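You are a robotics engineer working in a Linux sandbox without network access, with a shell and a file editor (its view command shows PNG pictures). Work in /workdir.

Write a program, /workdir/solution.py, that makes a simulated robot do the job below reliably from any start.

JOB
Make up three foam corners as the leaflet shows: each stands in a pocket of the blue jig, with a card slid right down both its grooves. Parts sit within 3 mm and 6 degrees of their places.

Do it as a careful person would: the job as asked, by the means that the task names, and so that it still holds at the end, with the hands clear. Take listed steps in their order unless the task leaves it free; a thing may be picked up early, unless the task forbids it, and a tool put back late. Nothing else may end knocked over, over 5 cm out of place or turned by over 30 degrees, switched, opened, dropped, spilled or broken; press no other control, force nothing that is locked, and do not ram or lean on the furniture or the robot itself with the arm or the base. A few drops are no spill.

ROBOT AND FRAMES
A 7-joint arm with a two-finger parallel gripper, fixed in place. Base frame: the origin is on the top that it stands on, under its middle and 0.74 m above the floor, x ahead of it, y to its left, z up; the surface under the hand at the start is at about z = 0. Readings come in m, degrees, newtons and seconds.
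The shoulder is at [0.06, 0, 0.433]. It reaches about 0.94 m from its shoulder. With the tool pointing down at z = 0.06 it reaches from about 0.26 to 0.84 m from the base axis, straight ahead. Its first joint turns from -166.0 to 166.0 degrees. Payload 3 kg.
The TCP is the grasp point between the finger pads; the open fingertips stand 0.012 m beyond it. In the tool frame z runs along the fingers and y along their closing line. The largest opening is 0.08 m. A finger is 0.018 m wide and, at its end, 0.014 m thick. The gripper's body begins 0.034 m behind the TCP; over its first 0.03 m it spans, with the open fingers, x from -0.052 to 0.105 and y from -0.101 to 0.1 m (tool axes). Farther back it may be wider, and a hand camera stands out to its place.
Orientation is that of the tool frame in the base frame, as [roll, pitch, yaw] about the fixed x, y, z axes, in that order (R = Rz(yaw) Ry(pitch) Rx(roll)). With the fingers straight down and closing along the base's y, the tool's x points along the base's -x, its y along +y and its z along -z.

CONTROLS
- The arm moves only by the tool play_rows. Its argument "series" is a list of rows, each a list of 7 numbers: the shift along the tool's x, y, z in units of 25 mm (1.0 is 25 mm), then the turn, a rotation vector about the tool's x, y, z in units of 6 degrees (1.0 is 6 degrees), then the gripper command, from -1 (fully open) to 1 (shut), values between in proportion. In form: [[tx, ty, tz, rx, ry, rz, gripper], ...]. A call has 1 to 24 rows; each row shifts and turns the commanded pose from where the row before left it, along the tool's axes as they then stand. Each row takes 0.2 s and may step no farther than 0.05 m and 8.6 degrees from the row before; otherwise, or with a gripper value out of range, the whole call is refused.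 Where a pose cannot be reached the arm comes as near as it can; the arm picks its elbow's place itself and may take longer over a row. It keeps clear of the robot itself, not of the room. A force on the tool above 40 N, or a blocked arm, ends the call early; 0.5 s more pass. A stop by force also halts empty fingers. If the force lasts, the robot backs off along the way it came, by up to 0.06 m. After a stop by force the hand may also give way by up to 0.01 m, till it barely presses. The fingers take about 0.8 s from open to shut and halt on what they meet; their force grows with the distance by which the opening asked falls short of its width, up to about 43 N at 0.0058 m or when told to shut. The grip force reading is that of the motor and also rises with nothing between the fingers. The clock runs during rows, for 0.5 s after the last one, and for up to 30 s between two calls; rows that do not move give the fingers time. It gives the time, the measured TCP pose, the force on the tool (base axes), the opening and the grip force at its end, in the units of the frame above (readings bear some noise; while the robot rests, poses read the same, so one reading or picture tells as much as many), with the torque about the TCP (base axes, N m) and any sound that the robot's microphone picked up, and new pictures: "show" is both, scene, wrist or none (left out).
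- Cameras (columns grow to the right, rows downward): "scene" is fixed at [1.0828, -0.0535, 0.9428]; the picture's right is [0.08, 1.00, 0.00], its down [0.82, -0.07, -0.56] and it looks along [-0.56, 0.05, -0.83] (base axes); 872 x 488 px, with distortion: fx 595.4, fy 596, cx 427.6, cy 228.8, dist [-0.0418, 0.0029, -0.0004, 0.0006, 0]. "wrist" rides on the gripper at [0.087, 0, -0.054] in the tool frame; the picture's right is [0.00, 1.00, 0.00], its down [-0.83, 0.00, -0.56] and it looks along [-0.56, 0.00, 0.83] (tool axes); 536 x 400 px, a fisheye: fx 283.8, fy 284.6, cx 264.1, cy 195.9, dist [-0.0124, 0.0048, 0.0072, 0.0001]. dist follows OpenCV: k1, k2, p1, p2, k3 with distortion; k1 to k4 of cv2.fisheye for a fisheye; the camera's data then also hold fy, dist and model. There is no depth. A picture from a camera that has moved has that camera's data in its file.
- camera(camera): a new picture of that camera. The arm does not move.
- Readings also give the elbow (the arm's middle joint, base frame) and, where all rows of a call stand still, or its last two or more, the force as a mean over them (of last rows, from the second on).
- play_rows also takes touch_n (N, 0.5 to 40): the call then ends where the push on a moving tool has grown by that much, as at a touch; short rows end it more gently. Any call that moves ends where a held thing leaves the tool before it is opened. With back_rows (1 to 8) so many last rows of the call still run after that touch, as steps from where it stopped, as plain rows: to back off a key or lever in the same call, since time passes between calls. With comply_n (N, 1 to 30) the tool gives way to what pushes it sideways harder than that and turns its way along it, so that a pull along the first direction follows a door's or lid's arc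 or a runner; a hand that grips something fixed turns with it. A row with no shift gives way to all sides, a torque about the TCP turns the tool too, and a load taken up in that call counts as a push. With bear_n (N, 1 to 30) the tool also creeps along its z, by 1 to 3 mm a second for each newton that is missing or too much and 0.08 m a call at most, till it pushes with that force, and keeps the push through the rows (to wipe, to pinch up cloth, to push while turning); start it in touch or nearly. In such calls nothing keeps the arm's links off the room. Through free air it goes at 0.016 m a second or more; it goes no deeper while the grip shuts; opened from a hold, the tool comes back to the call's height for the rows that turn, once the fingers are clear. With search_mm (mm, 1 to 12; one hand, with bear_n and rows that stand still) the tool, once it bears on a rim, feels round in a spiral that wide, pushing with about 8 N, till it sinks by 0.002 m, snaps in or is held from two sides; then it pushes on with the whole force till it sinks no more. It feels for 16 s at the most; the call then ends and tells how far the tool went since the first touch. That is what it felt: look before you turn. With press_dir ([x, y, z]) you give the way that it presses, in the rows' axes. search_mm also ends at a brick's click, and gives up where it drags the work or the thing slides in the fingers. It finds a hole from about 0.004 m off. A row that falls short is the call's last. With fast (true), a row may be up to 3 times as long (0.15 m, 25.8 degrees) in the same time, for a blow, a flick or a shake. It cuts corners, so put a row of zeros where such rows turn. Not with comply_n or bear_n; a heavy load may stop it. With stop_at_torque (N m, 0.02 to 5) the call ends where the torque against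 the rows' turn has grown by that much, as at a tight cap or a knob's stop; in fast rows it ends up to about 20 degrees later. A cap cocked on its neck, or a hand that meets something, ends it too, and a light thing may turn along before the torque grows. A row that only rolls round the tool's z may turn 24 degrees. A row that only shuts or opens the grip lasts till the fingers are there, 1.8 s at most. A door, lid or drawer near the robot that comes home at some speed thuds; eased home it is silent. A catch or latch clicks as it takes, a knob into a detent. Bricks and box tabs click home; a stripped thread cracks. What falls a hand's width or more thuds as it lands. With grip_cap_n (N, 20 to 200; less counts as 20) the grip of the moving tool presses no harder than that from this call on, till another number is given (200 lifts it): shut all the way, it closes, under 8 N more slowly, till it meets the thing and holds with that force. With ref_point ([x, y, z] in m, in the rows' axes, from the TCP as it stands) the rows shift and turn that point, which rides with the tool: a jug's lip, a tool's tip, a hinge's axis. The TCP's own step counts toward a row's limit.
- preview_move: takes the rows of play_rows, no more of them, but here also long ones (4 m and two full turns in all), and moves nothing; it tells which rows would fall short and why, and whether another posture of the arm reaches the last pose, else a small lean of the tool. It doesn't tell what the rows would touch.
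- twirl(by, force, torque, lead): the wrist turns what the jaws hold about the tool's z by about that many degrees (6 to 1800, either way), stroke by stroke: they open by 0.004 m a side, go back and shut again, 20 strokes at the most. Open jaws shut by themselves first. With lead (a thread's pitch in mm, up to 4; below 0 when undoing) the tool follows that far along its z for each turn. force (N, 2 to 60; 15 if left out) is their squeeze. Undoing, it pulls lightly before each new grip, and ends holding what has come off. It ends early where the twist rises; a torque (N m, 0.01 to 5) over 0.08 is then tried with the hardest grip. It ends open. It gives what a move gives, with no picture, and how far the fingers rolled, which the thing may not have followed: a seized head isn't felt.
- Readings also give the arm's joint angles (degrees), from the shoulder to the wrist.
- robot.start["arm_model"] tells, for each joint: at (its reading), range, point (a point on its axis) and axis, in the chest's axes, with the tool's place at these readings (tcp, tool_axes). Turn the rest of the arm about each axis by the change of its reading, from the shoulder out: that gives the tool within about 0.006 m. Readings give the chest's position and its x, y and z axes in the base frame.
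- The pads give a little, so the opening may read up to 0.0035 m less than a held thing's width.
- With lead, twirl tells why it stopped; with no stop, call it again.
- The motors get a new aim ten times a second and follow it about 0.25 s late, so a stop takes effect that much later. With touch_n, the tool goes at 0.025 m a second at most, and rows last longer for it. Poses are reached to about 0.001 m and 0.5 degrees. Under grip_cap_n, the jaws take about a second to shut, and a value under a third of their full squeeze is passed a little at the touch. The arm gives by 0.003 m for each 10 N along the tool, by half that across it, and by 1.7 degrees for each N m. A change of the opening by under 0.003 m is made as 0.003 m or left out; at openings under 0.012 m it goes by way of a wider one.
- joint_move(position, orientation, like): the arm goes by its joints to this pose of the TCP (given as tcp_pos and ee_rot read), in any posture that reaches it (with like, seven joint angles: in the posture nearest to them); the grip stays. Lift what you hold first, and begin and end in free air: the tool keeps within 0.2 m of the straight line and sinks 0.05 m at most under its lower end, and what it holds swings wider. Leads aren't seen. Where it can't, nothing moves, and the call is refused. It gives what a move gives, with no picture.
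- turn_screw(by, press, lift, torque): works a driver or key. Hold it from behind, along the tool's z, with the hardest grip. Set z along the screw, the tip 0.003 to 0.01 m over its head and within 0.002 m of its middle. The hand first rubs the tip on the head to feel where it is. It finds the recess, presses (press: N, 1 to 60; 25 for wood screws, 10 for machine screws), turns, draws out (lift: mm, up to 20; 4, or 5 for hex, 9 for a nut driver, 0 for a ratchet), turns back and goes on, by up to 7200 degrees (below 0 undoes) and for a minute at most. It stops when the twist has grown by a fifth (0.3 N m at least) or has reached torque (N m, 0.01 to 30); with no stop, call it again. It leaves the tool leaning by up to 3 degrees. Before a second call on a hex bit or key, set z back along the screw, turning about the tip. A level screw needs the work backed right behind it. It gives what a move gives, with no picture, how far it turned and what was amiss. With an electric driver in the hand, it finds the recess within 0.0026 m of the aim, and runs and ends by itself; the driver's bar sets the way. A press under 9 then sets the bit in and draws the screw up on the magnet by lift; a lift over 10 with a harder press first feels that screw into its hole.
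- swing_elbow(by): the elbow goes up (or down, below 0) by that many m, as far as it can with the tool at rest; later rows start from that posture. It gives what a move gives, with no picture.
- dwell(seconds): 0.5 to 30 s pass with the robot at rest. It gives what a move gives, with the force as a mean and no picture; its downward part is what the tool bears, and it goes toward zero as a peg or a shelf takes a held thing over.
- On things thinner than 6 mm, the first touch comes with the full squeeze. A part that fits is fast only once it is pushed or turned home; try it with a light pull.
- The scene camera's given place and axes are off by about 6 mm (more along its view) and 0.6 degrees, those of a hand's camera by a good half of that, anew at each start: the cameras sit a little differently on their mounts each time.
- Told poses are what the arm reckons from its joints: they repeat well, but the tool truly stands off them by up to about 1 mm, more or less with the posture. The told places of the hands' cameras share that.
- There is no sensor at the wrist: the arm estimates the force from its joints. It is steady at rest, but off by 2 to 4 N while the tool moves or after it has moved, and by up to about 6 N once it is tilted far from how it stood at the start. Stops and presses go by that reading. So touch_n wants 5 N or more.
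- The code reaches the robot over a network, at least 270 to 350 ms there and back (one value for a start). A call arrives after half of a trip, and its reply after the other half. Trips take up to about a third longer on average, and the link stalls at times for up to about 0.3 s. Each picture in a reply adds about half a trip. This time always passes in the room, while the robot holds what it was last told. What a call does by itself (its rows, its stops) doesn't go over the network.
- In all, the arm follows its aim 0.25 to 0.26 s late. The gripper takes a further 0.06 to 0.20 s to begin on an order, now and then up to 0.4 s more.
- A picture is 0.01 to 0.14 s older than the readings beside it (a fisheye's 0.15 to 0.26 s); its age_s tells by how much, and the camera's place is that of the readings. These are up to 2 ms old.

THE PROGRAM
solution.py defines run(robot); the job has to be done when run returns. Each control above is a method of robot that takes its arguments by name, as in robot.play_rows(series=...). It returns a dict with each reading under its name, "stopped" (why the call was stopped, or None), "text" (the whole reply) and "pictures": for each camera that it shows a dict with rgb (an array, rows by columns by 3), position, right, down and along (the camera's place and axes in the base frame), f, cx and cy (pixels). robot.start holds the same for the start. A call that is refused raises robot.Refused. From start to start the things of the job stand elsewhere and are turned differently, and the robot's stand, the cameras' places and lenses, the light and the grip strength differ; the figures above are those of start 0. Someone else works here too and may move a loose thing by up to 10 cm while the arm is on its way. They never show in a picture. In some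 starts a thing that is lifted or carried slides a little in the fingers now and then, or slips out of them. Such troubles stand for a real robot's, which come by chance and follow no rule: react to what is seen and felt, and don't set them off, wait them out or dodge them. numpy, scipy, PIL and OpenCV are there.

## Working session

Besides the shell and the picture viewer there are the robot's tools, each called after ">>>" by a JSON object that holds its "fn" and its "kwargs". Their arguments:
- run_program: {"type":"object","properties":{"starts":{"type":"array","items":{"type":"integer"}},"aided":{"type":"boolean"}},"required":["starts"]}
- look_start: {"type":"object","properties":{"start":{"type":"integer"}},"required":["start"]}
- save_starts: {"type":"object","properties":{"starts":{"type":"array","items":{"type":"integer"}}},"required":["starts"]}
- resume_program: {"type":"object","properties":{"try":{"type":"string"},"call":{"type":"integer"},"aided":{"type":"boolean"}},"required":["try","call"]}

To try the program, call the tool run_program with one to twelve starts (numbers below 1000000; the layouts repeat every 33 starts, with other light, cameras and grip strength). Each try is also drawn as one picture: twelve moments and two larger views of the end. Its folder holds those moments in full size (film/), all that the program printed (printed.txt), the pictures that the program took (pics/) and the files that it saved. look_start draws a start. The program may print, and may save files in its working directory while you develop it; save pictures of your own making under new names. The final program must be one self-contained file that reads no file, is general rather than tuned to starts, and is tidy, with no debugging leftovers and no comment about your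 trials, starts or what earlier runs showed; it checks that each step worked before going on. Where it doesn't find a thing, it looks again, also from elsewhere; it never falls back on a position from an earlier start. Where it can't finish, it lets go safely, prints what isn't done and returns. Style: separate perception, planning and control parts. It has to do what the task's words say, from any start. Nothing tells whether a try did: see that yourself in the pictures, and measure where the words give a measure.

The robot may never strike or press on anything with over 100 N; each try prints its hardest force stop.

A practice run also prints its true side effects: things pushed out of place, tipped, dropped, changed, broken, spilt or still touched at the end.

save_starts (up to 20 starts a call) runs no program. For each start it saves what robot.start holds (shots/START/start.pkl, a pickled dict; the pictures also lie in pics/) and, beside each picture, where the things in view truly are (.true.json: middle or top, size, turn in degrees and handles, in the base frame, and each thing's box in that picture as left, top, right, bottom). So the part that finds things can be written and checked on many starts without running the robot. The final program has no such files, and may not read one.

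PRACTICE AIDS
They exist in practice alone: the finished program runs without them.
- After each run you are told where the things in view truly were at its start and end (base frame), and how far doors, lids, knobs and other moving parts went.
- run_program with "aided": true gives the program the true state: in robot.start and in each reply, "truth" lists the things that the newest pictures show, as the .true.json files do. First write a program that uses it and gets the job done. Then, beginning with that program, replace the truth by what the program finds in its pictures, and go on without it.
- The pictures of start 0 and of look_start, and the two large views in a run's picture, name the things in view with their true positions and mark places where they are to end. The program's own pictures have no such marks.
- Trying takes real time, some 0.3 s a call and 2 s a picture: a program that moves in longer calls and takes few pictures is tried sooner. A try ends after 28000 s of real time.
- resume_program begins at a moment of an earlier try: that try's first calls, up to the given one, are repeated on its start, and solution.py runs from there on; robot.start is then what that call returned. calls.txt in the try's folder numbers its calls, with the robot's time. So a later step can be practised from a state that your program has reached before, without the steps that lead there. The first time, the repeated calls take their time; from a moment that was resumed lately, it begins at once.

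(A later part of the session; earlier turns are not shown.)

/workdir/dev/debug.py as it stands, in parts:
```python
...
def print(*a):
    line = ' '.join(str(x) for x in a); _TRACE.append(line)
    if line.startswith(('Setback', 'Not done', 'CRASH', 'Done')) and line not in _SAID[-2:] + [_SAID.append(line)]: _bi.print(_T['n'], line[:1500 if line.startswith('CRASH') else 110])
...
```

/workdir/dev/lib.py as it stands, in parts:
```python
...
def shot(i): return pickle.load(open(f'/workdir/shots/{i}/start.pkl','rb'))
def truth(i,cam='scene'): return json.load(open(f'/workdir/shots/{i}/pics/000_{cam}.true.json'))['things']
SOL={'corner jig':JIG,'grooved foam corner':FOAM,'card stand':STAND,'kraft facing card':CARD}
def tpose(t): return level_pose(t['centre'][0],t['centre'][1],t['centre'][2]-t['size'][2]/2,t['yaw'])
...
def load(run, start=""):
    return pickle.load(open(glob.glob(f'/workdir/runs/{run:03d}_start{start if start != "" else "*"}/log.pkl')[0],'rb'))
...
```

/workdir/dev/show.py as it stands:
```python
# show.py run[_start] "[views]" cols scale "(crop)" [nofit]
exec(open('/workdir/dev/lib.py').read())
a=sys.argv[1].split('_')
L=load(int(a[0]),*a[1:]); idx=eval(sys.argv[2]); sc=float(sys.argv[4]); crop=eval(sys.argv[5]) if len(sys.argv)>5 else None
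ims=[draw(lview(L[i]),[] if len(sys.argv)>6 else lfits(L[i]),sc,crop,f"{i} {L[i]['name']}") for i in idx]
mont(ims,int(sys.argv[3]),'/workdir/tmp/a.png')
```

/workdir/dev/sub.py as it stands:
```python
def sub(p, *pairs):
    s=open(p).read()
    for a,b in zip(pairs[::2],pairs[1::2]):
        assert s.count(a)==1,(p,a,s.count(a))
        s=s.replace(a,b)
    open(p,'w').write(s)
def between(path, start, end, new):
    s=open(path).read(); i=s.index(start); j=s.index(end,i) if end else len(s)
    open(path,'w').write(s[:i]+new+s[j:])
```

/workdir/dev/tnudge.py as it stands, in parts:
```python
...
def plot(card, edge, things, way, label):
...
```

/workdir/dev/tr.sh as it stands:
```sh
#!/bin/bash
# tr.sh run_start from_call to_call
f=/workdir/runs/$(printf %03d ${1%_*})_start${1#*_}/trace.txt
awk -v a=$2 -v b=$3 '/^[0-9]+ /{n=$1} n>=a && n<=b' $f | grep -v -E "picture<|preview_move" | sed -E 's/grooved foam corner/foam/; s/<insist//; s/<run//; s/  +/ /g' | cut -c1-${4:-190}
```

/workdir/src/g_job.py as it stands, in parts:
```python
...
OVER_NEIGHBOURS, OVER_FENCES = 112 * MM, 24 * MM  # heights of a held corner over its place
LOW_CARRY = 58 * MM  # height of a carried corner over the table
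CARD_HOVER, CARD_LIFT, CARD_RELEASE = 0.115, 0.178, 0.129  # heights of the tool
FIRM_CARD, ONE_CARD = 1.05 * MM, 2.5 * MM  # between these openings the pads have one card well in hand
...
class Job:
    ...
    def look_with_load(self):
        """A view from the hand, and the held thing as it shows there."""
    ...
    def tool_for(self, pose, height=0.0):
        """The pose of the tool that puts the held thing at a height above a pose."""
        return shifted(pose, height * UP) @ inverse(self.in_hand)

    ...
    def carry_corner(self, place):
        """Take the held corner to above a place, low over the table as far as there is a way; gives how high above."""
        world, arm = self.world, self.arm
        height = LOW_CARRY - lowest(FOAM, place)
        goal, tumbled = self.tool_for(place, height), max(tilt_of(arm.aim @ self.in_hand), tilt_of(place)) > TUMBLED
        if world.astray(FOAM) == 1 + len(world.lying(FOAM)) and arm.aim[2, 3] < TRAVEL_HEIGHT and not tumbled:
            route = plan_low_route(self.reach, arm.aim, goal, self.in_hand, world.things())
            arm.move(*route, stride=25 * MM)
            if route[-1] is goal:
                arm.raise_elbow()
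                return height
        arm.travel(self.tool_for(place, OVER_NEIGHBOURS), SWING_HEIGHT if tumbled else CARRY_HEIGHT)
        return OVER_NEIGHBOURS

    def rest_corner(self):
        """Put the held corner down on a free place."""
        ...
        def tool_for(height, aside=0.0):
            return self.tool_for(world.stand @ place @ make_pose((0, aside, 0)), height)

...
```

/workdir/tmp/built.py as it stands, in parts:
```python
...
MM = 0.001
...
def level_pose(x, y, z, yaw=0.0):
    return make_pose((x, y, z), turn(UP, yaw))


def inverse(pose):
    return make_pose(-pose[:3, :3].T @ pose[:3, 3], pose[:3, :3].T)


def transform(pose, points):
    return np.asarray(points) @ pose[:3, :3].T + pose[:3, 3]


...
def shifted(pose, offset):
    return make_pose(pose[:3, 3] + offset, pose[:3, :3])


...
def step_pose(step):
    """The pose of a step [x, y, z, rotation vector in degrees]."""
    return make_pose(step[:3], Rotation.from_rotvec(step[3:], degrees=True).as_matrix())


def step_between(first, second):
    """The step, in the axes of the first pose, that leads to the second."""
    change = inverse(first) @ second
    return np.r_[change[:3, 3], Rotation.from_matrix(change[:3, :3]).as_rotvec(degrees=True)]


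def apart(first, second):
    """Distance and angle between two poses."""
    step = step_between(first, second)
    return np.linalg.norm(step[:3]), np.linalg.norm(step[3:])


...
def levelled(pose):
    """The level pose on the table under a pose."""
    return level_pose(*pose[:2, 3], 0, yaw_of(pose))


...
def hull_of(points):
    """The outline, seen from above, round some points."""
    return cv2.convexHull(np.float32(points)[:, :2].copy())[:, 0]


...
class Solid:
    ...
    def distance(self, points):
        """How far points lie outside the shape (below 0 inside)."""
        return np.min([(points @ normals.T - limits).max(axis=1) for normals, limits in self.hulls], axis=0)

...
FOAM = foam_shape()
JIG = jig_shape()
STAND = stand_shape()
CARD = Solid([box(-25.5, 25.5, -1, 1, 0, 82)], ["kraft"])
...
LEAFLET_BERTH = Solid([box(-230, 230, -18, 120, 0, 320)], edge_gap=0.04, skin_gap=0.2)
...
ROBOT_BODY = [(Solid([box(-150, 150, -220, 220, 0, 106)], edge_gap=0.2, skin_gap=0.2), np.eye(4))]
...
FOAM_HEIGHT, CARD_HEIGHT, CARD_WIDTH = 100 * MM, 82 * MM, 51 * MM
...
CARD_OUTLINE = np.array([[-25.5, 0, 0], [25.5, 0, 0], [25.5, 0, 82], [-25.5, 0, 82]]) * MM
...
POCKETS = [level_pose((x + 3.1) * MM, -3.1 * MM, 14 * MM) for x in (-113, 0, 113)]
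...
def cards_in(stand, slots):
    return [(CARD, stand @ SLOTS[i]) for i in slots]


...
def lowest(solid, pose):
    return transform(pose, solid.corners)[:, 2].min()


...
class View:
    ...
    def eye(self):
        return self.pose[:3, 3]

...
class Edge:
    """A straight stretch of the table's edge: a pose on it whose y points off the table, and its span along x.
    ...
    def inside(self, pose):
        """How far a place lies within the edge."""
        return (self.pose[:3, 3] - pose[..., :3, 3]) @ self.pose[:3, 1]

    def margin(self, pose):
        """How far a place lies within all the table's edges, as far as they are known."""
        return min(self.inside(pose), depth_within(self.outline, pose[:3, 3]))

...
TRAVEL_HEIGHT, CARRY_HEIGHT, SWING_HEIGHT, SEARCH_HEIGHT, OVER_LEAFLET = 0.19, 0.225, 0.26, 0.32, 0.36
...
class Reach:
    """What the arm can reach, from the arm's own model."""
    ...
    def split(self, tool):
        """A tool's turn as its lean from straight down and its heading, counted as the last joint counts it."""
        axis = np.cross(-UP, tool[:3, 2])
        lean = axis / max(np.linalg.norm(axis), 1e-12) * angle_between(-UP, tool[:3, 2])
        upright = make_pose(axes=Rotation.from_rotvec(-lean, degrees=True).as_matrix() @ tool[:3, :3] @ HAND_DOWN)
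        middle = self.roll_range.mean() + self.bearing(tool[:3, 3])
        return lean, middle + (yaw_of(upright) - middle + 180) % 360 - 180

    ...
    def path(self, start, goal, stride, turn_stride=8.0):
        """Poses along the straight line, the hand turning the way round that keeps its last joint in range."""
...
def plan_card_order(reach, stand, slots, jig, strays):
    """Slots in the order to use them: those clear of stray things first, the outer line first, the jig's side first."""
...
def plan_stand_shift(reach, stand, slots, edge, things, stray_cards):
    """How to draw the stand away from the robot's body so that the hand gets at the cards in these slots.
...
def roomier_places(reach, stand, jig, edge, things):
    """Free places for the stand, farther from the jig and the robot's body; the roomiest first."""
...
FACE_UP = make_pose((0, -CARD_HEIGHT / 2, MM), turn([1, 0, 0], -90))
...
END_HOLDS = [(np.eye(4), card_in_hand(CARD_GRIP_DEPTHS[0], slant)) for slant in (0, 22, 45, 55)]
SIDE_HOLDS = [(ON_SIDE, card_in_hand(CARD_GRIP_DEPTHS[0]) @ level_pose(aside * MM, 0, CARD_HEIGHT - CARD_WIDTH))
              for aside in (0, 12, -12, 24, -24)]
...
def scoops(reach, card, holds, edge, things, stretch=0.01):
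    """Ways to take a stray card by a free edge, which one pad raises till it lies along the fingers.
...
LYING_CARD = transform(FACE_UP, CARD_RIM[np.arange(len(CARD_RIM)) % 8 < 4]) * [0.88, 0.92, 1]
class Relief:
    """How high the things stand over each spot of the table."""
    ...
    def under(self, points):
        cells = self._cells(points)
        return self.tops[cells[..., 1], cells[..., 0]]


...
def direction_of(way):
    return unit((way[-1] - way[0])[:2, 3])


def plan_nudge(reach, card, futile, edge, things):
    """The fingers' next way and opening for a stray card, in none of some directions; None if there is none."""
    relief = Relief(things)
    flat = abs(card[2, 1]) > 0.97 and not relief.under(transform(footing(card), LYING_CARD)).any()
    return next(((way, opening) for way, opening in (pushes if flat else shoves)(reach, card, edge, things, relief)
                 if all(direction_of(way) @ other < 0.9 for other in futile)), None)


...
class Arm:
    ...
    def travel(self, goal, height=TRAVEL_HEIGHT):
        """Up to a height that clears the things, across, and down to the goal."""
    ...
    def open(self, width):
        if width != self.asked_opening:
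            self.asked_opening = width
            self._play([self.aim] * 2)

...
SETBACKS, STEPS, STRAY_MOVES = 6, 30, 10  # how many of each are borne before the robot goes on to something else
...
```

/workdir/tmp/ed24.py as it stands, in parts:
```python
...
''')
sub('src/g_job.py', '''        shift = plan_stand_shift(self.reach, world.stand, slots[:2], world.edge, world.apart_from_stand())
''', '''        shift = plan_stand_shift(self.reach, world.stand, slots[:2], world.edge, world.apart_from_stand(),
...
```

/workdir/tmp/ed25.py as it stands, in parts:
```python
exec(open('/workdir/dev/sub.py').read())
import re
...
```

View /workdir/tmp/a.png

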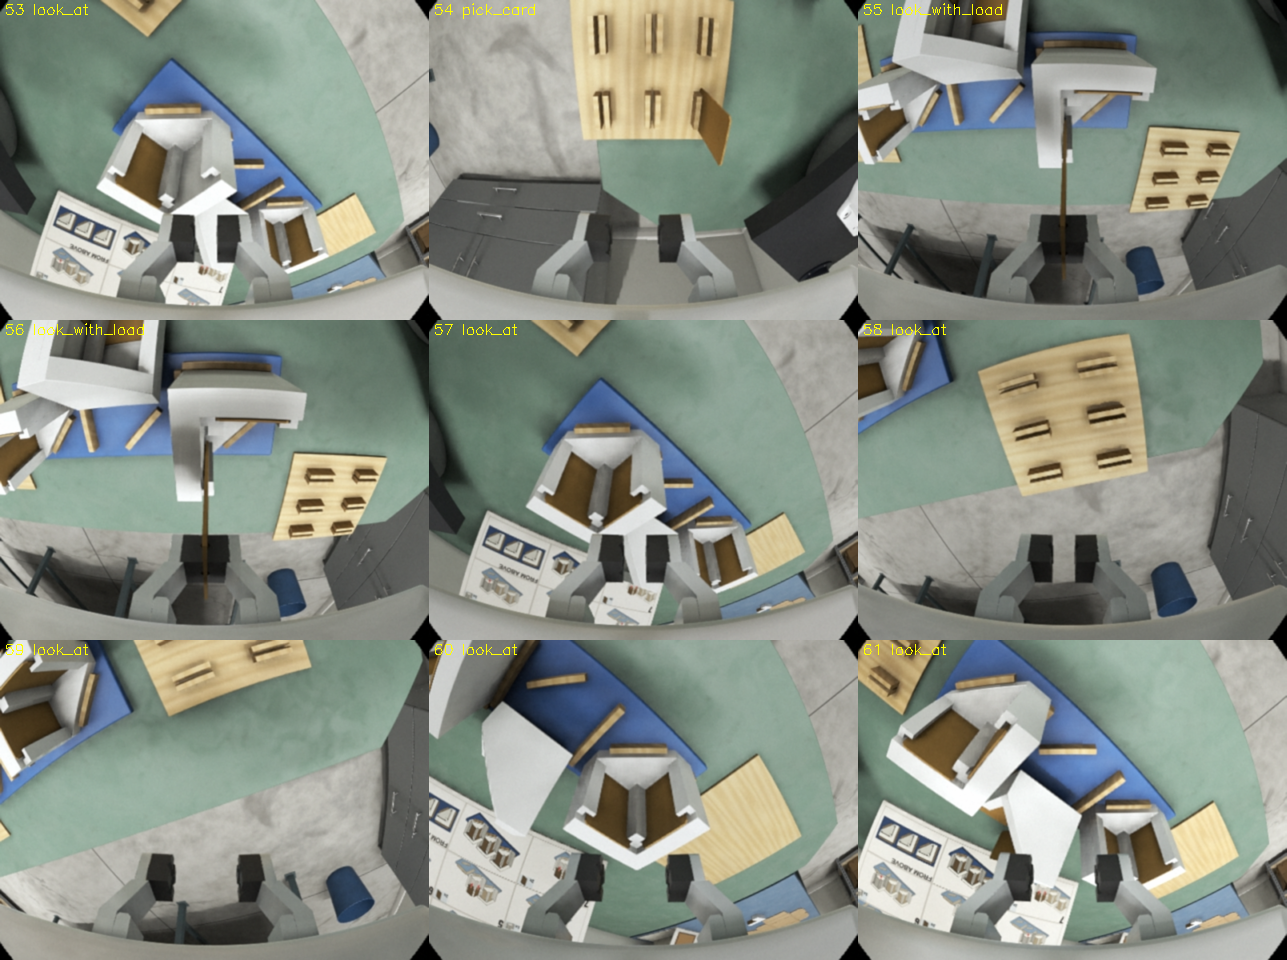

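```bash
cd /workdir && python3 dev/show.py 55_112 "[44,45,46,47,48,49,50,51,52]" 3 0.7 None nofit; sed -n '355,412p' runs/055_start112/trace.txt | grep -v -E "picture<|locate|held card|preview" | sed -E 's/<insist//; s/<run//; s/  +/ /g' | cut -c1-150
```

```text
203 439s move<line_up<seat_corner n2 p[413.9 -60.7 136.5] r[178.0, -1.5, -135.1] w18.7 F[0.8, 1.7, 1.8] q[-16 14 4 160 -8 9 -49] 
 VIEW 47 wrist
205 442s move<seat_corner<fetch_corner n1 p[409.4 -62.8 144.2] r[178.6, -0.6, -134.6] w18.7 F[0.6, 0.1, 0.1] q[-18 12 6 161 -7 8 -51] 
206 444s feel<seat_corner<fetch_corner n6 p[409.7 -62.4 121.2] r[179.1, -0.3, -134.7] w18.7 F[0.3, 0.6, 0.7] q[-15 17 3 160 -9 3 -49] 
 VIEW 48 wrist
208 447s open<release<seat_corner n2 p[409.6 -62.3 121.2] r[179.0, -0.3, -134.7] w45.6 F[0.6, 0.6, 1.0] q[-15 17 3 160 -9 3 -49] 
209 449s move<release<seat_corner n3 p[410.2 -62.9 166.8] r[179.0, -0.3, -134.7] w45.6 F[-0.5, 0.3, 1.0] q[-20 7 9 163 -4 12 -53] 
210 450s move<travel<look_at n1 p[414.1 -63.1 189.5] r[179.0, -0.3, -134.7] w45.6 F[-0.3, 0.8, 0.8] q[-21 2 11 163 0 16 -55] 
211 455s move<travel<look_at n19 p[419.8 10.4 190.8] r[-180.0, 5.8, 90.0] w45.6 F[0.6, 0.5, 0.8] q[ -7 2 7 162 -21 17 110] 
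 VIEW 49 wrist
 OFFSET 2 [0.7 0.7 0.1] [ 0. -0. -0.2] {}
213 459s open<pick_card<face_wall n2 p[420. 10.4 190.7] r[180.0, 5.7, 90.2] w21.6 F[0.6, 1.0, 0.6] q[ -7 2 7 162 -21 17 110] 
214 460s move<travel<pick_card n1 p[420. 10.4 190.7] r[180.0, 5.7, 90.2] w21.6 F[0.5, 0.9, 0.6] q[ -7 2 7 162 -21 17 110] 
215 465s move<travel<pick_card n24 p[404.2 105.9 189.8] r[-180.0, -1.0, -95.4] w21.6 F[0.3, 0.0, 0.3] q[ -5 2 22 163 -6 16 -62] 
216 468s move<travel<pick_card n7 p[395.5 132. 190. ] r[179.8, 0.0, -44.5] w21.6 F[-0.3, 0.0, 0.7] q[ -6 2 26 163 -4 15 -111] 
 VIEW 50 wrist
218 471s move<pick_card<face_wall n3 p[348.4 114.7 114.6] r[-180.0, -0.2, -45.2] w21.6 F[-0.6, 1.2, 0.9] q[ 18 18 -8 164 -46 -3 -78] 
219 473s feel<pick_card<face_wall n9 p[348.6 114.5 79.5] r[179.9, -0.1, -45.2] w21.6 F[0.5, 1.3, 1.4] q[ 30 28 -17 161 -45 -11 -76] 
220 475s pinch<take<pinch_card n2 p[348.5 114.5 79.6] r[179.9, -0.1, -45.2] w1.4 F[0.6, 1.2, 1.5] q[ 30 28 -17 161 -45 -11 -76] 
221 476s move<draw_card<pick_card n3 p[348.6 114.4 104.4] r[179.9, -0.2, -45.2] w1.4 F[0.2, 0.9, 0.3] q[ 23 21 -12 163 -47 -6 -77] 
222 478s move<draw_card<pick_card n5 p[364.7 129.6 177.9] r[-179.8, 0.1, -45.2] w1.4 F[0.6, 0.9, 0.3] q[ -18 2 40 168 -6 11 -108] 
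223 480s move<travel<face_wall n2 p[390.9 141.3 225.1] r[-179.8, 0.1, -45.2] w1.4 F[-0.4, 1.0, -0.2] q[ -15 -8 42 163 14 23 -121] 
224 481s raise_elbow<travel<face_wall n0 p[390.8 141.3 224.7] r[-179.8, 0.1, -45.2] w1.4 F[-0.4, 0.9, -0.4] q[ -16 -8 42 163 14 23 -121] out of reach,
225 487s move<travel<face_wall n24 p[415.5 -50.4 224.9] r[-179.9, -0.2, 141.5] w1.4 F[-0.5, 1.5, 1.0] q[-51 -8 47 163 15 24 20] 
226 488s move<travel<face_wall n4 p[356.6 -48.2 213. ] r[180.0, 0.0, 134.7] w1.4 F[0.1, 1.0, 0.8] q[-44 -15 45 173 31 21 16] 
227 490s raise_elbow<travel<face_wall n0 p[356.5 -48.3 213. ] r[-180.0, -0.1, 134.6] w1.4 F[1.1, 0.5, -0.2] q[-28 -13 24 174 16 19 25] out of reach, a
228 491s move<line_up<face_wall n1 p[356.7 -48.3 213.1] r[-180.0, -0.1, 134.6] w1.4 F[1.0, 0.7, -0.4] q[-28 -13 24 174 16 19 25] 
 VIEW 51 wrist
230 494s move<line_up<face_wall n1 p[356.8 -46.5 196.5] r[-180.0, -0.1, 134.6] w1.4 F[0.2, 0.0, 1.9] q[-30 -8 26 173 14 14 27] 
 VIEW 52 wrist
232 497s move<face_wall<advance n1 p[358.1 -48.4 188.3] r[179.8, 0.3, 134.6] w1.4 F[-0.3, 2.0, 0.7] q[-32 -5 26 173 11 11 28] 
233 498s feel<face_wall<advance n5 p[358. -49. 178.3] r[179.8, 0.4, 134.7] w1.4 F[1.1, 1.8, 1.0] q[-34 -2 27 173 6 8 32] 
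234 500s move<face_wall<advance n1 p[356.8 -50.5 178.5] r[179.8, 0.4, 134.6] w1.4 F[0.3, 1.8, 0.7] q[-34 -2 26 173 6 8 31] 
235 502s feel<face_wall<advance n8 p[356.7 -50.4 167.1] r[-179.9, -0.1, 134.7] w1.4 F[0.3, 0.7, 1.8] q[-36 1 25 172 -6 6 40] 
236 505s feel<face_wall<advance n8 p[356.9 -50.4 129.3] r[179.9, 0.3, 134.7] w1.4 F[0.4, 1.2, 1.5] q[-13 13 -6 168 -35 -2 61] 
237 506s open<release<face_wall n2 p[356.8 -50.4 129.4] r[179.9, 0.3, 134.7] w10.6 F[0.5, 1.3, 1.5] q[-13 13 -6 168 -35 -2 61] 
238 508s move<release<face_wall n3 p[356.6 -50.6 174.2] r[179.8, 0.3, 134.7] w10.6 F[0.4, 1.4, 1.2] q[-39 -1 31 173 3 7 33] 
239 509s move<travel<look_at n2 p[414.8 -60.7 190.3] r[-180.0, 0.2, 134.7] w10.6 F[-1.5, 0.8, 0.8] q[-40 2 29 163 -4 15 39] 
240 511s move<travel<look_at n7 p[420.8 8.7 190. ] r[-179.9, 6.1, 89.8] w10.6 F[-0.1, 0.3, 1.6] q[-28 2 28 162 -24 18 113] 
 VIEW 53 wrist
```

View /workdir/tmp/a.png

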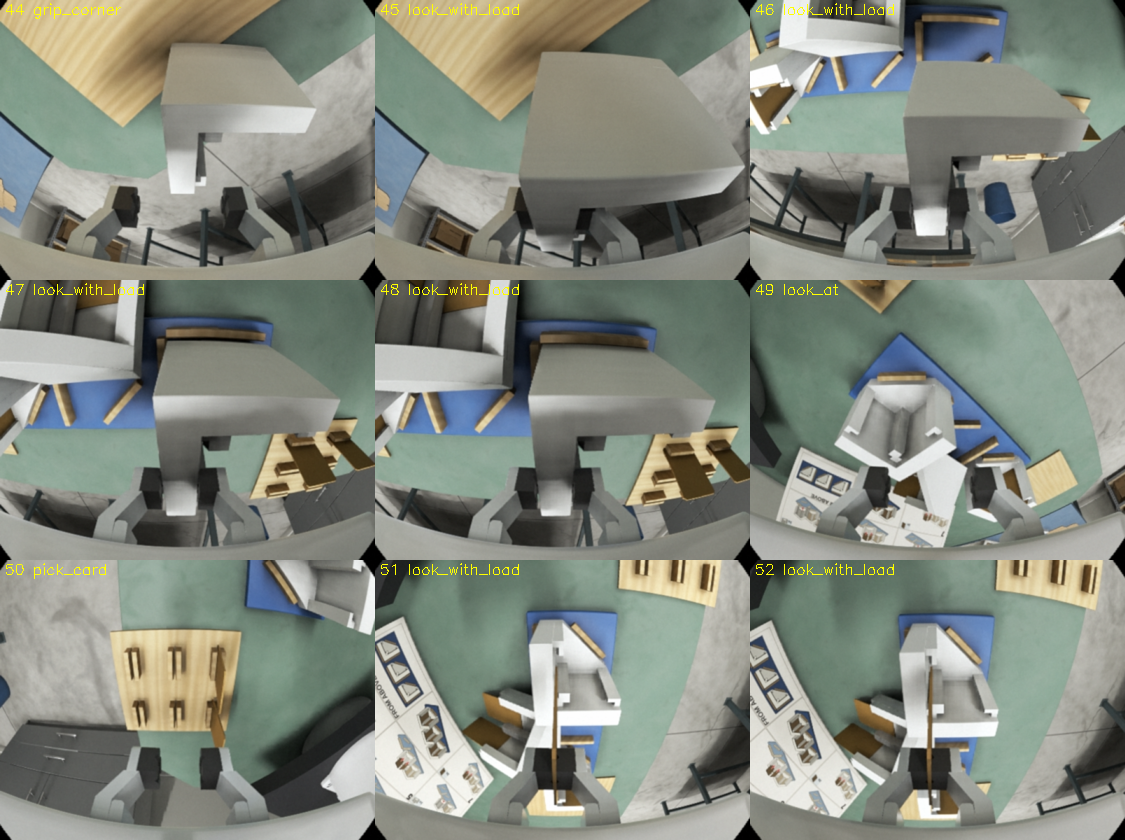

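```bash
cd /workdir && dev/tr.sh 55_112 184 202 175 | grep -v "locate corner"; python3 dev/show.py 55_112 "[42,43]" 2 1.0 None nofit
```

```text
184 399s open<release<face_wall n2 p[ 484.6 -129.5 128.9] r[179.9, -0.3, -135.0] w10.6 F[0.0, 0.3, 1.1] q[-36 23 15 145 -26 14 -43] 
185 400s move<release<face_wall n3 p[ 484.4 -128.9 173.8] r[179.9, -0.3, -135.0] w10.6 F[0.4, 0.5, -0.3] q[-42 15 22 147 -18 20 -49] 
186 405s move<travel<look_at n21 p[460. -71. 190.1] r[179.9, 5.6, 89.4] w10.6 F[0.9, -0.5, 1.6] q[-11 7 0 155 -18 18 97] 
 VIEW 42 wrist
 locate foam (460.0 -121.0 13.4 y134.9 t0.1) merit 0.83 moved [0.5 0.5 0. ] [-0. 0. 0.1] 
 OFFSET 1 [ 1. -0.2 0. ] [-0. 0. 0.] {0: 1, 1: 1}
188 411s move<travel<look_at n15 p[ 678.7 -209. 319.6] r[-179.8, -4.4, 161.5] w10.6 F[-1.0, 1.7, 0.4] q[-20 27 2 97 -1 61 1] 
 VIEW 43 wrist
 find foam (803.4 -249.4 3.6 y91.4 t5.8) merit 0.93 0.9s
 find foam (892.9 -321.2 4.9 y48.8 t4.9) merit 0.46 0.9s
 grasp (1, 16, 0, 'spare 14.2')
190 415s open<grip_corner<lift_corner n2 p[ 678.4 -208.8 319.9] r[179.7, -4.2, 161.3] w46.6 F[-0.8, 0.3, 1.2] q[-20 27 2 97 -1 60 0] 
191 417s move<travel<grip_corner n8 p[ 808.8 -273.5 145.4] r[-175.5, 6.2, -178.0] w46.6 F[0.3, 0.9, 1.2] q[-21 65 3 60 -6 48 -19] 
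 VIEW 44 wrist
 locate foam (803.8 -249.0 2.4 y91.5 t6.1) merit 0.90 moved [ 0.5 -0.6 -1.1] [0.4 0. 0.2] 
193 420s move<grip_corner<lift_corner n1 p[ 812.4 -274.9 128.6] r[-175.7, 5.7, -178.1] w46.6 F[0.3, -0.2, 0.9] q[-21 69 3 55 -6 49 -19] 
194 422s feel<grip_corner<lift_corner n9 p[ 815.4 -276.8 93.4] r[-175.7, 5.6, -177.6] w46.6 F[-0.1, 1.8, 1.5] q[-21 76 3 48 -6 50 -20] 
195 424s pinch<take<grip_corner n2 p[ 815.3 -276.9 93.3] r[-175.7, 5.6, -177.6] w19.7 F[-0.1, 1.7, 1.7] q[-21 76 3 48 -6 50 -20] 
196 426s move<lift_corner<pick_corner n6 p[ 815.1 -276.5 150.5] r[-175.7, 5.6, -177.6] w19.7 F[0.1, 0.9, 0.3] q[-21 67 3 55 -6 51 -19] 
 VIEW 45 wrist
 locate foam (804.5 -249.1 59.2 y91.4 t6.5) merit 0.89 moved [-0.4 -0.9 -0.8] [ 0.6 0. -0.4] 
198 430s move<carry_corner<seat_corner n5 p[ 711.7 -216.4 151.4] r[-175.6, 5.7, -177.5] w18.7 F[0.3, 0.8, 0.4] q[-20 44 2 99 -7 30 -15] 
199 433s move<travel<carry_corner n14 p[407.1 -63.6 214.9] r[-180.0, 10.8, -134.9] w18.7 F[1.6, -0.1, 1.1] q[-32 -5 26 166 42 16 -91] 
200 434s raise_elbow<travel<carry_corner n0 p[407.4 -63.7 215.2] r[-180.0, 10.8, -135.0] w18.7 F[1.4, -0.2, 1.0] q[-32 -5 26 166 42 16 -91] out of reach, approached as far as 
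201 436s move<line_up<seat_corner n1 p[407.3 -63.7 215.2] r[-180.0, 10.8, -135.0] w18.7 F[1.6, -0.3, 1.0] q[-32 -5 26 166 42 16 -91] 
 VIEW 46 wrist
 locate foam (392.1 -32.0 115.7 y134.5 t12.4) merit 0.70 moved [ -1.5 -13.6 -9.8] [-12.1 1.8 -0. ] 
```

View /workdir/tmp/a.png

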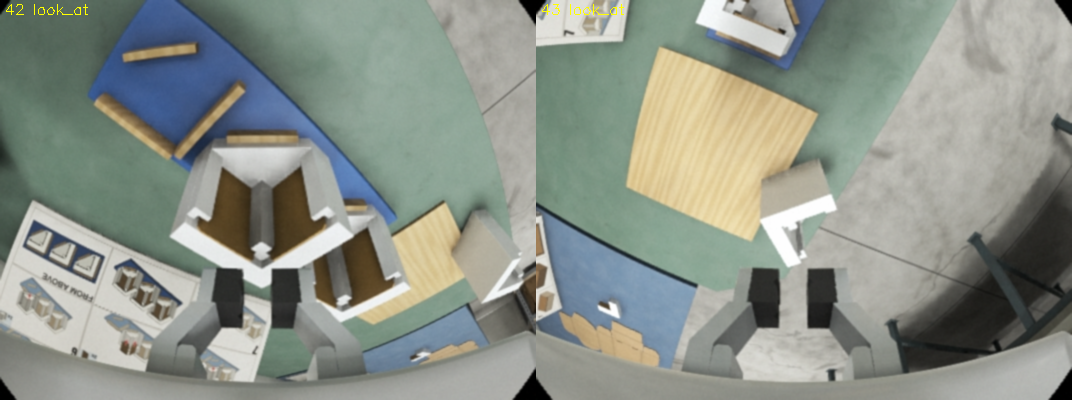

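```bash
cd /workdir && python3 - <<'EOF'
exec(open('/workdir/dev/sub.py').read())
sub('src/g_job.py', '''                return height
        arm.travel(self.tool_for(place, OVER_NEIGHBOURS), SWING_HEIGHT if tumbled else CARRY_HEIGHT)
''', '''                return height
            self.look_with_load()
        hang = arm.aim[2, 3] - lowest(FOAM, arm.aim @ self.in_hand)
        arm.travel(self.tool_for(place, OVER_NEIGHBOURS), max(hang + HIGH_CARRY, SWING_HEIGHT * tumbled))
''', '''LOW_CARRY = 58 * MM  # height of a carried corner over the table
''', '''LOW_CARRY, HIGH_CARRY = 58 * MM, 148 * MM  # heights over the table of a corner carried round or over the others
''')
EOF
cat dev/tflat.py; grep -h "Done card v" runs/0[45]*/printed.txt | wc -l; ls runs | grep -c .
```

```text
exec(open('/workdir/dev/tnudge.py').read().split("if __name__")[0])
def contexts():
    for run, st in ((52, 8), (53, 14), (53, 20), (53, 26)):
        key, R, card, edge, things = list(cases([(run, st)]))[-1]
        jig = next(p for s, p in things if s is JIG)
        stand = next(tpose(t) for t in truth(st) if t['name'] == 'card stand')
        base = [(JIG, jig)] + [(FOAM, jig @ p) for p in POCKETS] + [t for t in things if t[0] is LEAFLET_BERTH]
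        yield st, R, edge, jig, levelled(stand), base
def samples(n):
    rng = np.random.default_rng(1)
    for st, R, edge, jig, stand, base in contexts():
        k = 0
        while k < n:
            t = rng.uniform(0, 1) ** 2
            xy = (stand[:2, 3] * (1 - t) + (jig @ POCKETS[0])[:2, 3] * t) + rng.normal(0, 0.07, 2)
            place = level_pose(*xy, 0, rng.uniform(0, 180)); card = place @ FACE_UP
            if gap([(CARD, card)], base + [(STAND, stand)] + ROBOT_BODY) < 1.0 * MM - 0.0015 * 0 - 0.001 or edge.margin(place) < 0.01: continue
            if Relief(base + [(STAND, stand)]).under(transform(place, LYING_CARD / [0.88, 0.92, 1])).any(): continue
            k += 1
            yield st, R, edge, jig, stand, base, card
if __name__ == '__main__':
    exec(sys.argv[2] if len(sys.argv) > 2 else '')
    res = []; ims = []
    for st, R, edge, jig, stand, base, card in samples(int(sys.argv[1])):
        t0 = time.time(); out = 'X'
        for tag, s in (('a', stand), ('b', (roomier_places(R, stand, jig, edge, base) + [stand])[0])):
            things = base + [(STAND, s)]
            if any(scoops(R, card, END_HOLDS + SIDE_HOLDS, edge, things)) or next(pushes(R, card, edge, things, Relief(things)), None):
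                out = tag; break
        res.append((st, out, time.time() - t0))
        if out == 'X': ims.append(plot(card, edge, things + ROBOT_BODY, None, str(st)))
    for st in (8, 14, 20, 26): print(st, ''.join(r[1] for r in res if r[0] == st))
    print('fail', sum(r[1] == 'X' for r in res), 'of', len(res), 'max time', max(r[2] for r in res))
    part = ims[:20]; part += [np.zeros((400, 400, 3), np.uint8)] * (-len(part) % 5)
    cv2.imwrite('/workdir/tmp/n0.png', cv2.resize(np.vstack([np.hstack(part[j:j + 5]) for j in range(0, len(part), 5)]), None, fx=.75, fy=.75, interpolation=cv2.INTER_AREA))
505
152
```

```bash
cd /workdir && cat > dev/tloop.py <<'EOF'
# closed-loop benchmark of flat-card recovery:  tloop.py n part [code]
exec(open('/workdir/dev/tnudge.py').read().split("if __name__")[0])
CTX = [(52, 8), (53, 14), (53, 20), (53, 26), (54, 1), (54, 5), (54, 9), (54, 12), (54, 18), (54, 22), (55, 105), (55, 109)]
def contexts():
    if os.path.exists('/workdir/tmp/ctx.pkl'): raw = pickle.load(open('/workdir/tmp/ctx.pkl', 'rb'))
    else:
        raw = [(st, [e['plan'] for e in load(run, st) if 'plan' in e][-1]) for run, st in CTX]; pickle.dump(raw, open('/workdir/tmp/ctx.pkl', 'wb'))
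    for st, (_, _, ed, things) in raw:
        edge = Edge.__new__(Edge); edge.__dict__.update(ed); edge.outline = hull_of(edge.outline)
        things = [(SOL[n] if n else LEAFLET_BERTH, p) for n, p in things]
        jig = next(p for s, p in things if s is JIG)
        ts = truth(st % 33); stand = [tpose(t) for t in ts if t['name'] == 'card stand']
        if not stand:
            cs = [t for t in ts if 'facing' in t['name']]; stand = [level_pose(*np.mean([t['centre'][:2] for t in cs], axis=0), 0, cs[0]['yaw'])]
        yield st, Reach(shot(st % 33)), edge, levelled(jig), levelled(stand[0]), [t for t in things if t[0] is LEAFLET_BERTH]
def states(R, edge, jig, stand, berth):
    """after the c-th card has been drawn: stand, stocked"""
    stocked, out = set(range(6)), []
    for c in range(6):
        slots = plan_card_order(R, stand, stocked, jig, [])
        stand = shifted(stand, plan_stand_shift(R, stand, slots[:2], edge, [(JIG, jig)], []))
        stocked = stocked - {slots[0]}; out.append((stand, stocked))
    return out
H = np.array([CARD_WIDTH / 2, CARD_HEIGHT / 2]); CORN = np.array([[x, y, 0] for x in (-H[0], H[0]) for y in (-H[1], H[1])])
def shove_at(place, p, n, depth, sway):
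    r = p - place[:3, 3]; t = r[0] * n[1] - r[1] * n[0]; g = depth / (1 + (t / sway) ** 2)
    return shifted(place @ level_pose(0, 0, 0, np.degrees(g * t / sway ** 2)), g * n)
def into(pose, half, pts):
    l = transform(inverse(pose), pts)[:, :2]; d = half - np.abs(l); k = d.min(axis=1).argmax(); ax = d[k].argmin()
    return d[k, ax], pts[k] * [1, 1, 0], pose[:3, ax] * np.sign(l[k, ax])
def execute(place, way, opening, plates, rng):
    sway = rng.uniform(0.021, 0.031)
    tips = np.array([[x, s * y, 0] for x in (-9 * MM, 9 * MM) for s in (-1, 1) for y in ((opening / 2, opening / 2 + 12 * MM) if opening else (12 * MM,))])
    for a, b in zip(way, way[1:]):
        for f in np.linspace(0, 1, 8):
            pts = transform(a @ step_pose(f * step_between(a, b)), tips)
            for _ in range(6):
                d, p, n = into(place, H, pts)
                if d <= 1e-5: break
                place = shove_at(place, p, -n, d, sway)
                for pose, half in plates:
                    d, p, n = into(pose, half, transform(place, CORN))
                    if d > 0: place = shove_at(place, p, n, d, sway)
                    d, p, n = into(place, H, transform(pose, CORN / np.r_[H, 1] * np.r_[half, 1]))
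                    if d > 0: place = shove_at(place, p, -n, d, sway)
            if into(place, H, pts)[0] > 2 * MM: return place
    return place @ level_pose(*rng.normal(0, 1.5 * MM, 2), 0, rng.normal(0, 4))
def trial(R, edge, jig, home, berth, sts, c, place, rng, trail):
    moves, stand = 0, None
    for k in list(range(c, 6)) + [5, 5]:
        if stand is None or sts[k][1] or k != last: stand = sts[k][0]
        stocked, futile, before, last = sts[k][1], [], np.eye(4), k
        base = [(JIG, jig)] + [(FOAM, jig @ p) for p in POCKETS[:(k + (k > c)) // 2 + 1]] + berth
        for _ in range(STRAY_MOVES):
            things = base + [(STAND, stand)] + cards_in(stand, stocked)
            if edge.inside(place) < 0: return 'F', moves, None
            card = place @ level_pose(*rng.normal(0, .5 * MM, 2), 0, rng.normal(0, .5)) @ FACE_UP
            if CARD.distance(transform(inverse(before) @ card, CARD_OUTLINE)).max() > 8 * MM: futile, before = [], card
            if any(scoops(R, card, END_HOLDS + SIDE_HOLDS, edge, things)): return str(min(moves, 9)), moves, None
            n = NUDGE(R, card, futile, edge, things, stocked)
            if n is None:
                goals = [] if stocked or apart(stand, home)[0] > 0.09 or apart(stand, place)[0] > 0.25 else roomier_places(R, stand, jig, edge, base)
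                if not goals: break
                stand = goals[0]; continue
            futile.append(direction_of(n[0])); moves += 1
            place = execute(place, n[0], n[1], [(jig, np.array([.1725, .06])), (stand, np.array([.085, .085]))], rng); trail.append(place)
    return 'X', moves, (place @ FACE_UP, edge, things + ROBOT_BODY)
NUDGE = lambda R, card, futile, edge, things, stocked: plan_nudge(R, card, futile, edge, things)
if __name__ == '__main__':
    exec(sys.argv[3] if len(sys.argv) > 3 else ''); part = int(sys.argv[2]); ims = []; T = time.time(); total = []
    for i, (st, R, edge, jig, home, berth) in enumerate(contexts()):
        if i % 2 != part: continue
        sts = states(R, edge, jig, home, berth); line = ''
        for j in range(int(sys.argv[1])):
            rng = np.random.default_rng([st, j]); c = j % 6; stand = sts[c][0]
            while True:
                t = rng.uniform(0, .85) ** 1.5
                place = level_pose(*(stand[:2, 3] * (1 - t) + (jig @ POCKETS[c // 2])[:2, 3] * t + rng.normal(0, 0.05, 2)), 0, rng.uniform(0, 180))
                if edge.margin(place) > 0.01 and not Relief([(JIG, jig), (STAND, stand), (STAND, sts[5][0])] + berth).under(transform(place, LYING_CARD / [0.85, 0.9, 1])).any(): break
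            trail = [place]; out, moves, bad = trial(R, edge, jig, home, berth, sts, c, place, rng, trail); line += out; total.append((out, moves))
            if bad:
                im = plot(*bad, None, '%d/%d m%d' % (st, j, moves)); cc = transform(bad[0], CARD.middle)
                cv2.polylines(im, [np.int32([(p[:2, 3] - cc[:2]) * [1e3, -1e3] + 200 for p in trail])], False, (255, 0, 255), 2); ims.append(im)
        print(st, line, end='; ', flush=True)
    print('\nfail', sum(o in 'XF' for o, _ in total), 'of', len(total), 'mean moves %.1f' % np.mean([m for o, m in total if o not in 'XF']), '%.0fs' % (time.time() - T))
    pickle.dump(ims, open('/workdir/tmp/loop%d.pkl' % part, 'wb'))
EOF
cat > dev/loop.sh <<'EOF'
#!/bin/bash
cd /workdir; export OMP_NUM_THREADS=1 OPENBLAS_NUM_THREADS=1
python3 dev/tloop.py $1 0 "$2" > tmp/l0.txt 2>&1 & (sleep 20; python3 dev/tloop.py $1 1 "$2" > tmp/l1.txt 2>&1); wait; cat tmp/l0.txt tmp/l1.txt
python3 -c "
import pickle,cv2,numpy as np
p=sum((pickle.load(open('/workdir/tmp/loop%d.pkl'%i,'rb')) for i in (0,1)),[])[:15]
if p:
    p+=[np.zeros((400,400,3),np.uint8)]*(-len(p)%5)
    cv2.imwrite('/workdir/tmp/n0.png',cv2.resize(np.vstack([np.hstack(p[j:j+5]) for j in range(0,len(p),5)]),None,fx=.7,fy=.7,interpolation=cv2.INTER_AREA))"
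EOF
chmod +x dev/loop.sh; dev/loop.sh 6
```

```text
Still running in the background as job /tmp/bash_jobs.1000/ff299aada136 (pid 13828).
```

```bash
ls /tmp/bash_jobs.1000/ff299aada136; cat /tmp/bash_jobs.1000/ff299aada136/rc; cat /tmp/bash_jobs.1000/ff299aada136/stdout | tail -20; cd /workdir; tail -n 20 tmp/l0.txt tmp/l1.txt; ps aux | grep python | head
```

```text
pid
stderr
stdout
waiter
==> tmp/l0.txt <==
8 XXXX39; 20 XXX3XX; 1 5XX9XX; 9 992914; 
==> tmp/l1.txt <==
agent    13975  0.0  0.0   4320  2668 ?        S    12:30   0:00 grep pythoncat: /tmp/bash_jobs.1000/ff299aada136/rc: No such file or directory
```

```bash
cd /workdir; cat dev/tloop.py; cat dev/loop.sh; wc -l src/*.py
```

```text
# closed-loop benchmark of flat-card recovery:  tloop.py n part [code]
exec(open('/workdir/dev/tnudge.py').read().split("if __name__")[0])
CTX = [(52, 8), (53, 14), (53, 20), (53, 26), (54, 1), (54, 5), (54, 9), (54, 12), (54, 18), (54, 22), (55, 105), (55, 109)]
def contexts():
    if os.path.exists('/workdir/tmp/ctx.pkl'): raw = pickle.load(open('/workdir/tmp/ctx.pkl', 'rb'))
    else:
        raw = [(st, [e['plan'] for e in load(run, st) if 'plan' in e][-1]) for run, st in CTX]; pickle.dump(raw, open('/workdir/tmp/ctx.pkl', 'wb'))
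    for st, (_, _, ed, things) in raw:
        edge = Edge.__new__(Edge); edge.__dict__.update(ed); edge.outline = hull_of(edge.outline)
        things = [(SOL[n] if n else LEAFLET_BERTH, p) for n, p in things]
        jig = next(p for s, p in things if s is JIG)
        ts = truth(st % 33); stand = [tpose(t) for t in ts if t['name'] == 'card stand']
        if not stand:
            cs = [t for t in ts if 'facing' in t['name']]; stand = [level_pose(*np.mean([t['centre'][:2] for t in cs], axis=0), 0, cs[0]['yaw'])]
        yield st, Reach(shot(st % 33)), edge, levelled(jig), levelled(stand[0]), [t for t in things if t[0] is LEAFLET_BERTH]
def states(R, edge, jig, stand, berth):
    """after the c-th card has been drawn: stand, stocked"""
    stocked, out = set(range(6)), []
    for c in range(6):
        slots = plan_card_order(R, stand, stocked, jig, [])
        stand = shifted(stand, plan_stand_shift(R, stand, slots[:2], edge, [(JIG, jig)], []))
        stocked = stocked - {slots[0]}; out.append((stand, stocked))
    return out
H = np.array([CARD_WIDTH / 2, CARD_HEIGHT / 2]); CORN = np.array([[x, y, 0] for x in (-H[0], H[0]) for y in (-H[1], H[1])])
def shove_at(place, p, n, depth, sway):
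    r = p - place[:3, 3]; t = r[0] * n[1] - r[1] * n[0]; g = depth / (1 + (t / sway) ** 2)
    return shifted(place @ level_pose(0, 0, 0, np.degrees(g * t / sway ** 2)), g * n)
def into(pose, half, pts):
    l = transform(inverse(pose), pts)[:, :2]; d = half - np.abs(l); k = d.min(axis=1).argmax(); ax = d[k].argmin()
    return d[k, ax], pts[k] * [1, 1, 0], pose[:3, ax] * np.sign(l[k, ax])
def execute(place, way, opening, plates, rng):
    sway = rng.uniform(0.021, 0.031)
    tips = np.array([[x, s * y, 0] for x in (-9 * MM, 9 * MM) for s in (-1, 1) for y in ((opening / 2, opening / 2 + 12 * MM) if opening else (12 * MM,))])
    for a, b in zip(way, way[1:]):
        for f in np.linspace(0, 1, 8):
            pts = transform(a @ step_pose(f * step_between(a, b)), tips)
            for _ in range(6):
                d, p, n = into(place, H, pts)
                if d <= 1e-5: break
                place = shove_at(place, p, -n, d, sway)
                for pose, half in plates:
                    d, p, n = into(pose, half, transform(place, CORN))
                    if d > 0: place = shove_at(place, p, n, d, sway)
                    d, p, n = into(place, H, transform(pose, CORN / np.r_[H, 1] * np.r_[half, 1]))
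                    if d > 0: place = shove_at(place, p, -n, d, sway)
            if into(place, H, pts)[0] > 2 * MM: return place
    return place @ level_pose(*rng.normal(0, 1.5 * MM, 2), 0, rng.normal(0, 4))
def trial(R, edge, jig, home, berth, sts, c, place, rng, trail):
    moves, stand = 0, None
    for k in list(range(c, 6)) + [5, 5]:
        if stand is None or sts[k][1] or k != last: stand = sts[k][0]
        stocked, futile, before, last = sts[k][1], [], np.eye(4), k
        base = [(JIG, jig)] + [(FOAM, jig @ p) for p in POCKETS[:(k + (k > c)) // 2 + 1]] + berth
        for _ in range(STRAY_MOVES):
            things = base + [(STAND, stand)] + cards_in(stand, stocked)
            if edge.inside(place) < 0: return 'F', moves, None
            card = place @ level_pose(*rng.normal(0, .5 * MM, 2), 0, rng.normal(0, .5)) @ FACE_UP
            if CARD.distance(transform(inverse(before) @ card, CARD_OUTLINE)).max() > 8 * MM: futile, before = [], card
            if any(scoops(R, card, END_HOLDS + SIDE_HOLDS, edge, things)): return str(min(moves, 9)), moves, None
            n = NUDGE(R, card, futile, edge, things, stocked)
            if n is None:
                goals = [] if stocked or apart(stand, home)[0] > 0.09 or apart(stand, place)[0] > 0.25 else roomier_places(R, stand, jig, edge, base)
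                if not goals: break
                stand = goals[0]; continue
            futile.append(direction_of(n[0])); moves += 1
            place = execute(place, n[0], n[1], [(jig, np.array([.1725, .06])), (stand, np.array([.085, .085]))], rng); trail.append(place)
    return 'X', moves, (place @ FACE_UP, edge, things + ROBOT_BODY)
NUDGE = lambda R, card, futile, edge, things, stocked: plan_nudge(R, card, futile, edge, things)
if __name__ == '__main__':
    exec(sys.argv[3] if len(sys.argv) > 3 else ''); part = int(sys.argv[2]); ims = []; T = time.time(); total = []
    for i, (st, R, edge, jig, home, berth) in enumerate(contexts()):
        if i % 2 != part: continue
        sts = states(R, edge, jig, home, berth); line = ''
        for j in range(int(sys.argv[1])):
            rng = np.random.default_rng([st, j]); c = j % 6; stand = sts[c][0]
            while True:
                t = rng.uniform(0, .85) ** 1.5
                place = level_pose(*(stand[:2, 3] * (1 - t) + (jig @ POCKETS[c // 2])[:2, 3] * t + rng.normal(0, 0.05, 2)), 0, rng.uniform(0, 180))
                if edge.margin(place) > 0.01 and not Relief([(JIG, jig), (STAND, stand), (STAND, sts[5][0])] + berth).under(transform(place, LYING_CARD / [0.85, 0.9, 1])).any(): break
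            trail = [place]; out, moves, bad = trial(R, edge, jig, home, berth, sts, c, place, rng, trail); line += out; total.append((out, moves))
            if bad:
                im = plot(*bad, None, '%d/%d m%d' % (st, j, moves)); cc = transform(bad[0], CARD.middle)
                cv2.polylines(im, [np.int32([(p[:2, 3] - cc[:2]) * [1e3, -1e3] + 200 for p in trail])], False, (255, 0, 255), 2); ims.append(im)
        print(st, line, end='; ', flush=True)
    print('\nfail', sum(o in 'XF' for o, _ in total), 'of', len(total), 'mean moves %.1f' % np.mean([m for o, m in total if o not in 'XF']), '%.0fs' % (time.time() - T))
    pickle.dump(ims, open('/workdir/tmp/loop%d.pkl' % part, 'wb'))
#!/bin/bash
cd /workdir; export OMP_NUM_THREADS=1 OPENBLAS_NUM_THREADS=1
python3 dev/tloop.py $1 0 "$2" > tmp/l0.txt 2>&1 & (sleep 20; python3 dev/tloop.py $1 1 "$2" > tmp/l1.txt 2>&1); wait; cat tmp/l0.txt tmp/l1.txt
python3 -c "
import pickle,cv2,numpy as np
p=sum((pickle.load(open('/workdir/tmp/loop%d.pkl'%i,'rb')) for i in (0,1)),[])[:15]
if p:
    p+=[np.zeros((400,400,3),np.uint8)]*(-len(p)%5)
    cv2.imwrite('/workdir/tmp/n0.png',cv2.resize(np.vstack([np.hstack(p[j:j+5]) for j in range(0,len(p),5)]),None,fx=.7,fy=.7,interpolation=cv2.INTER_AREA))"
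   357 src/a_head.py
   298 src/b_view.py
   273 src/c_find.py
   143 src/c_stray.py
   371 src/d_plan.py
   338 src/d_stray.py
   151 src/e_control.py
   302 src/f_scout.py
   584 src/g_job.py
  2817 total
```

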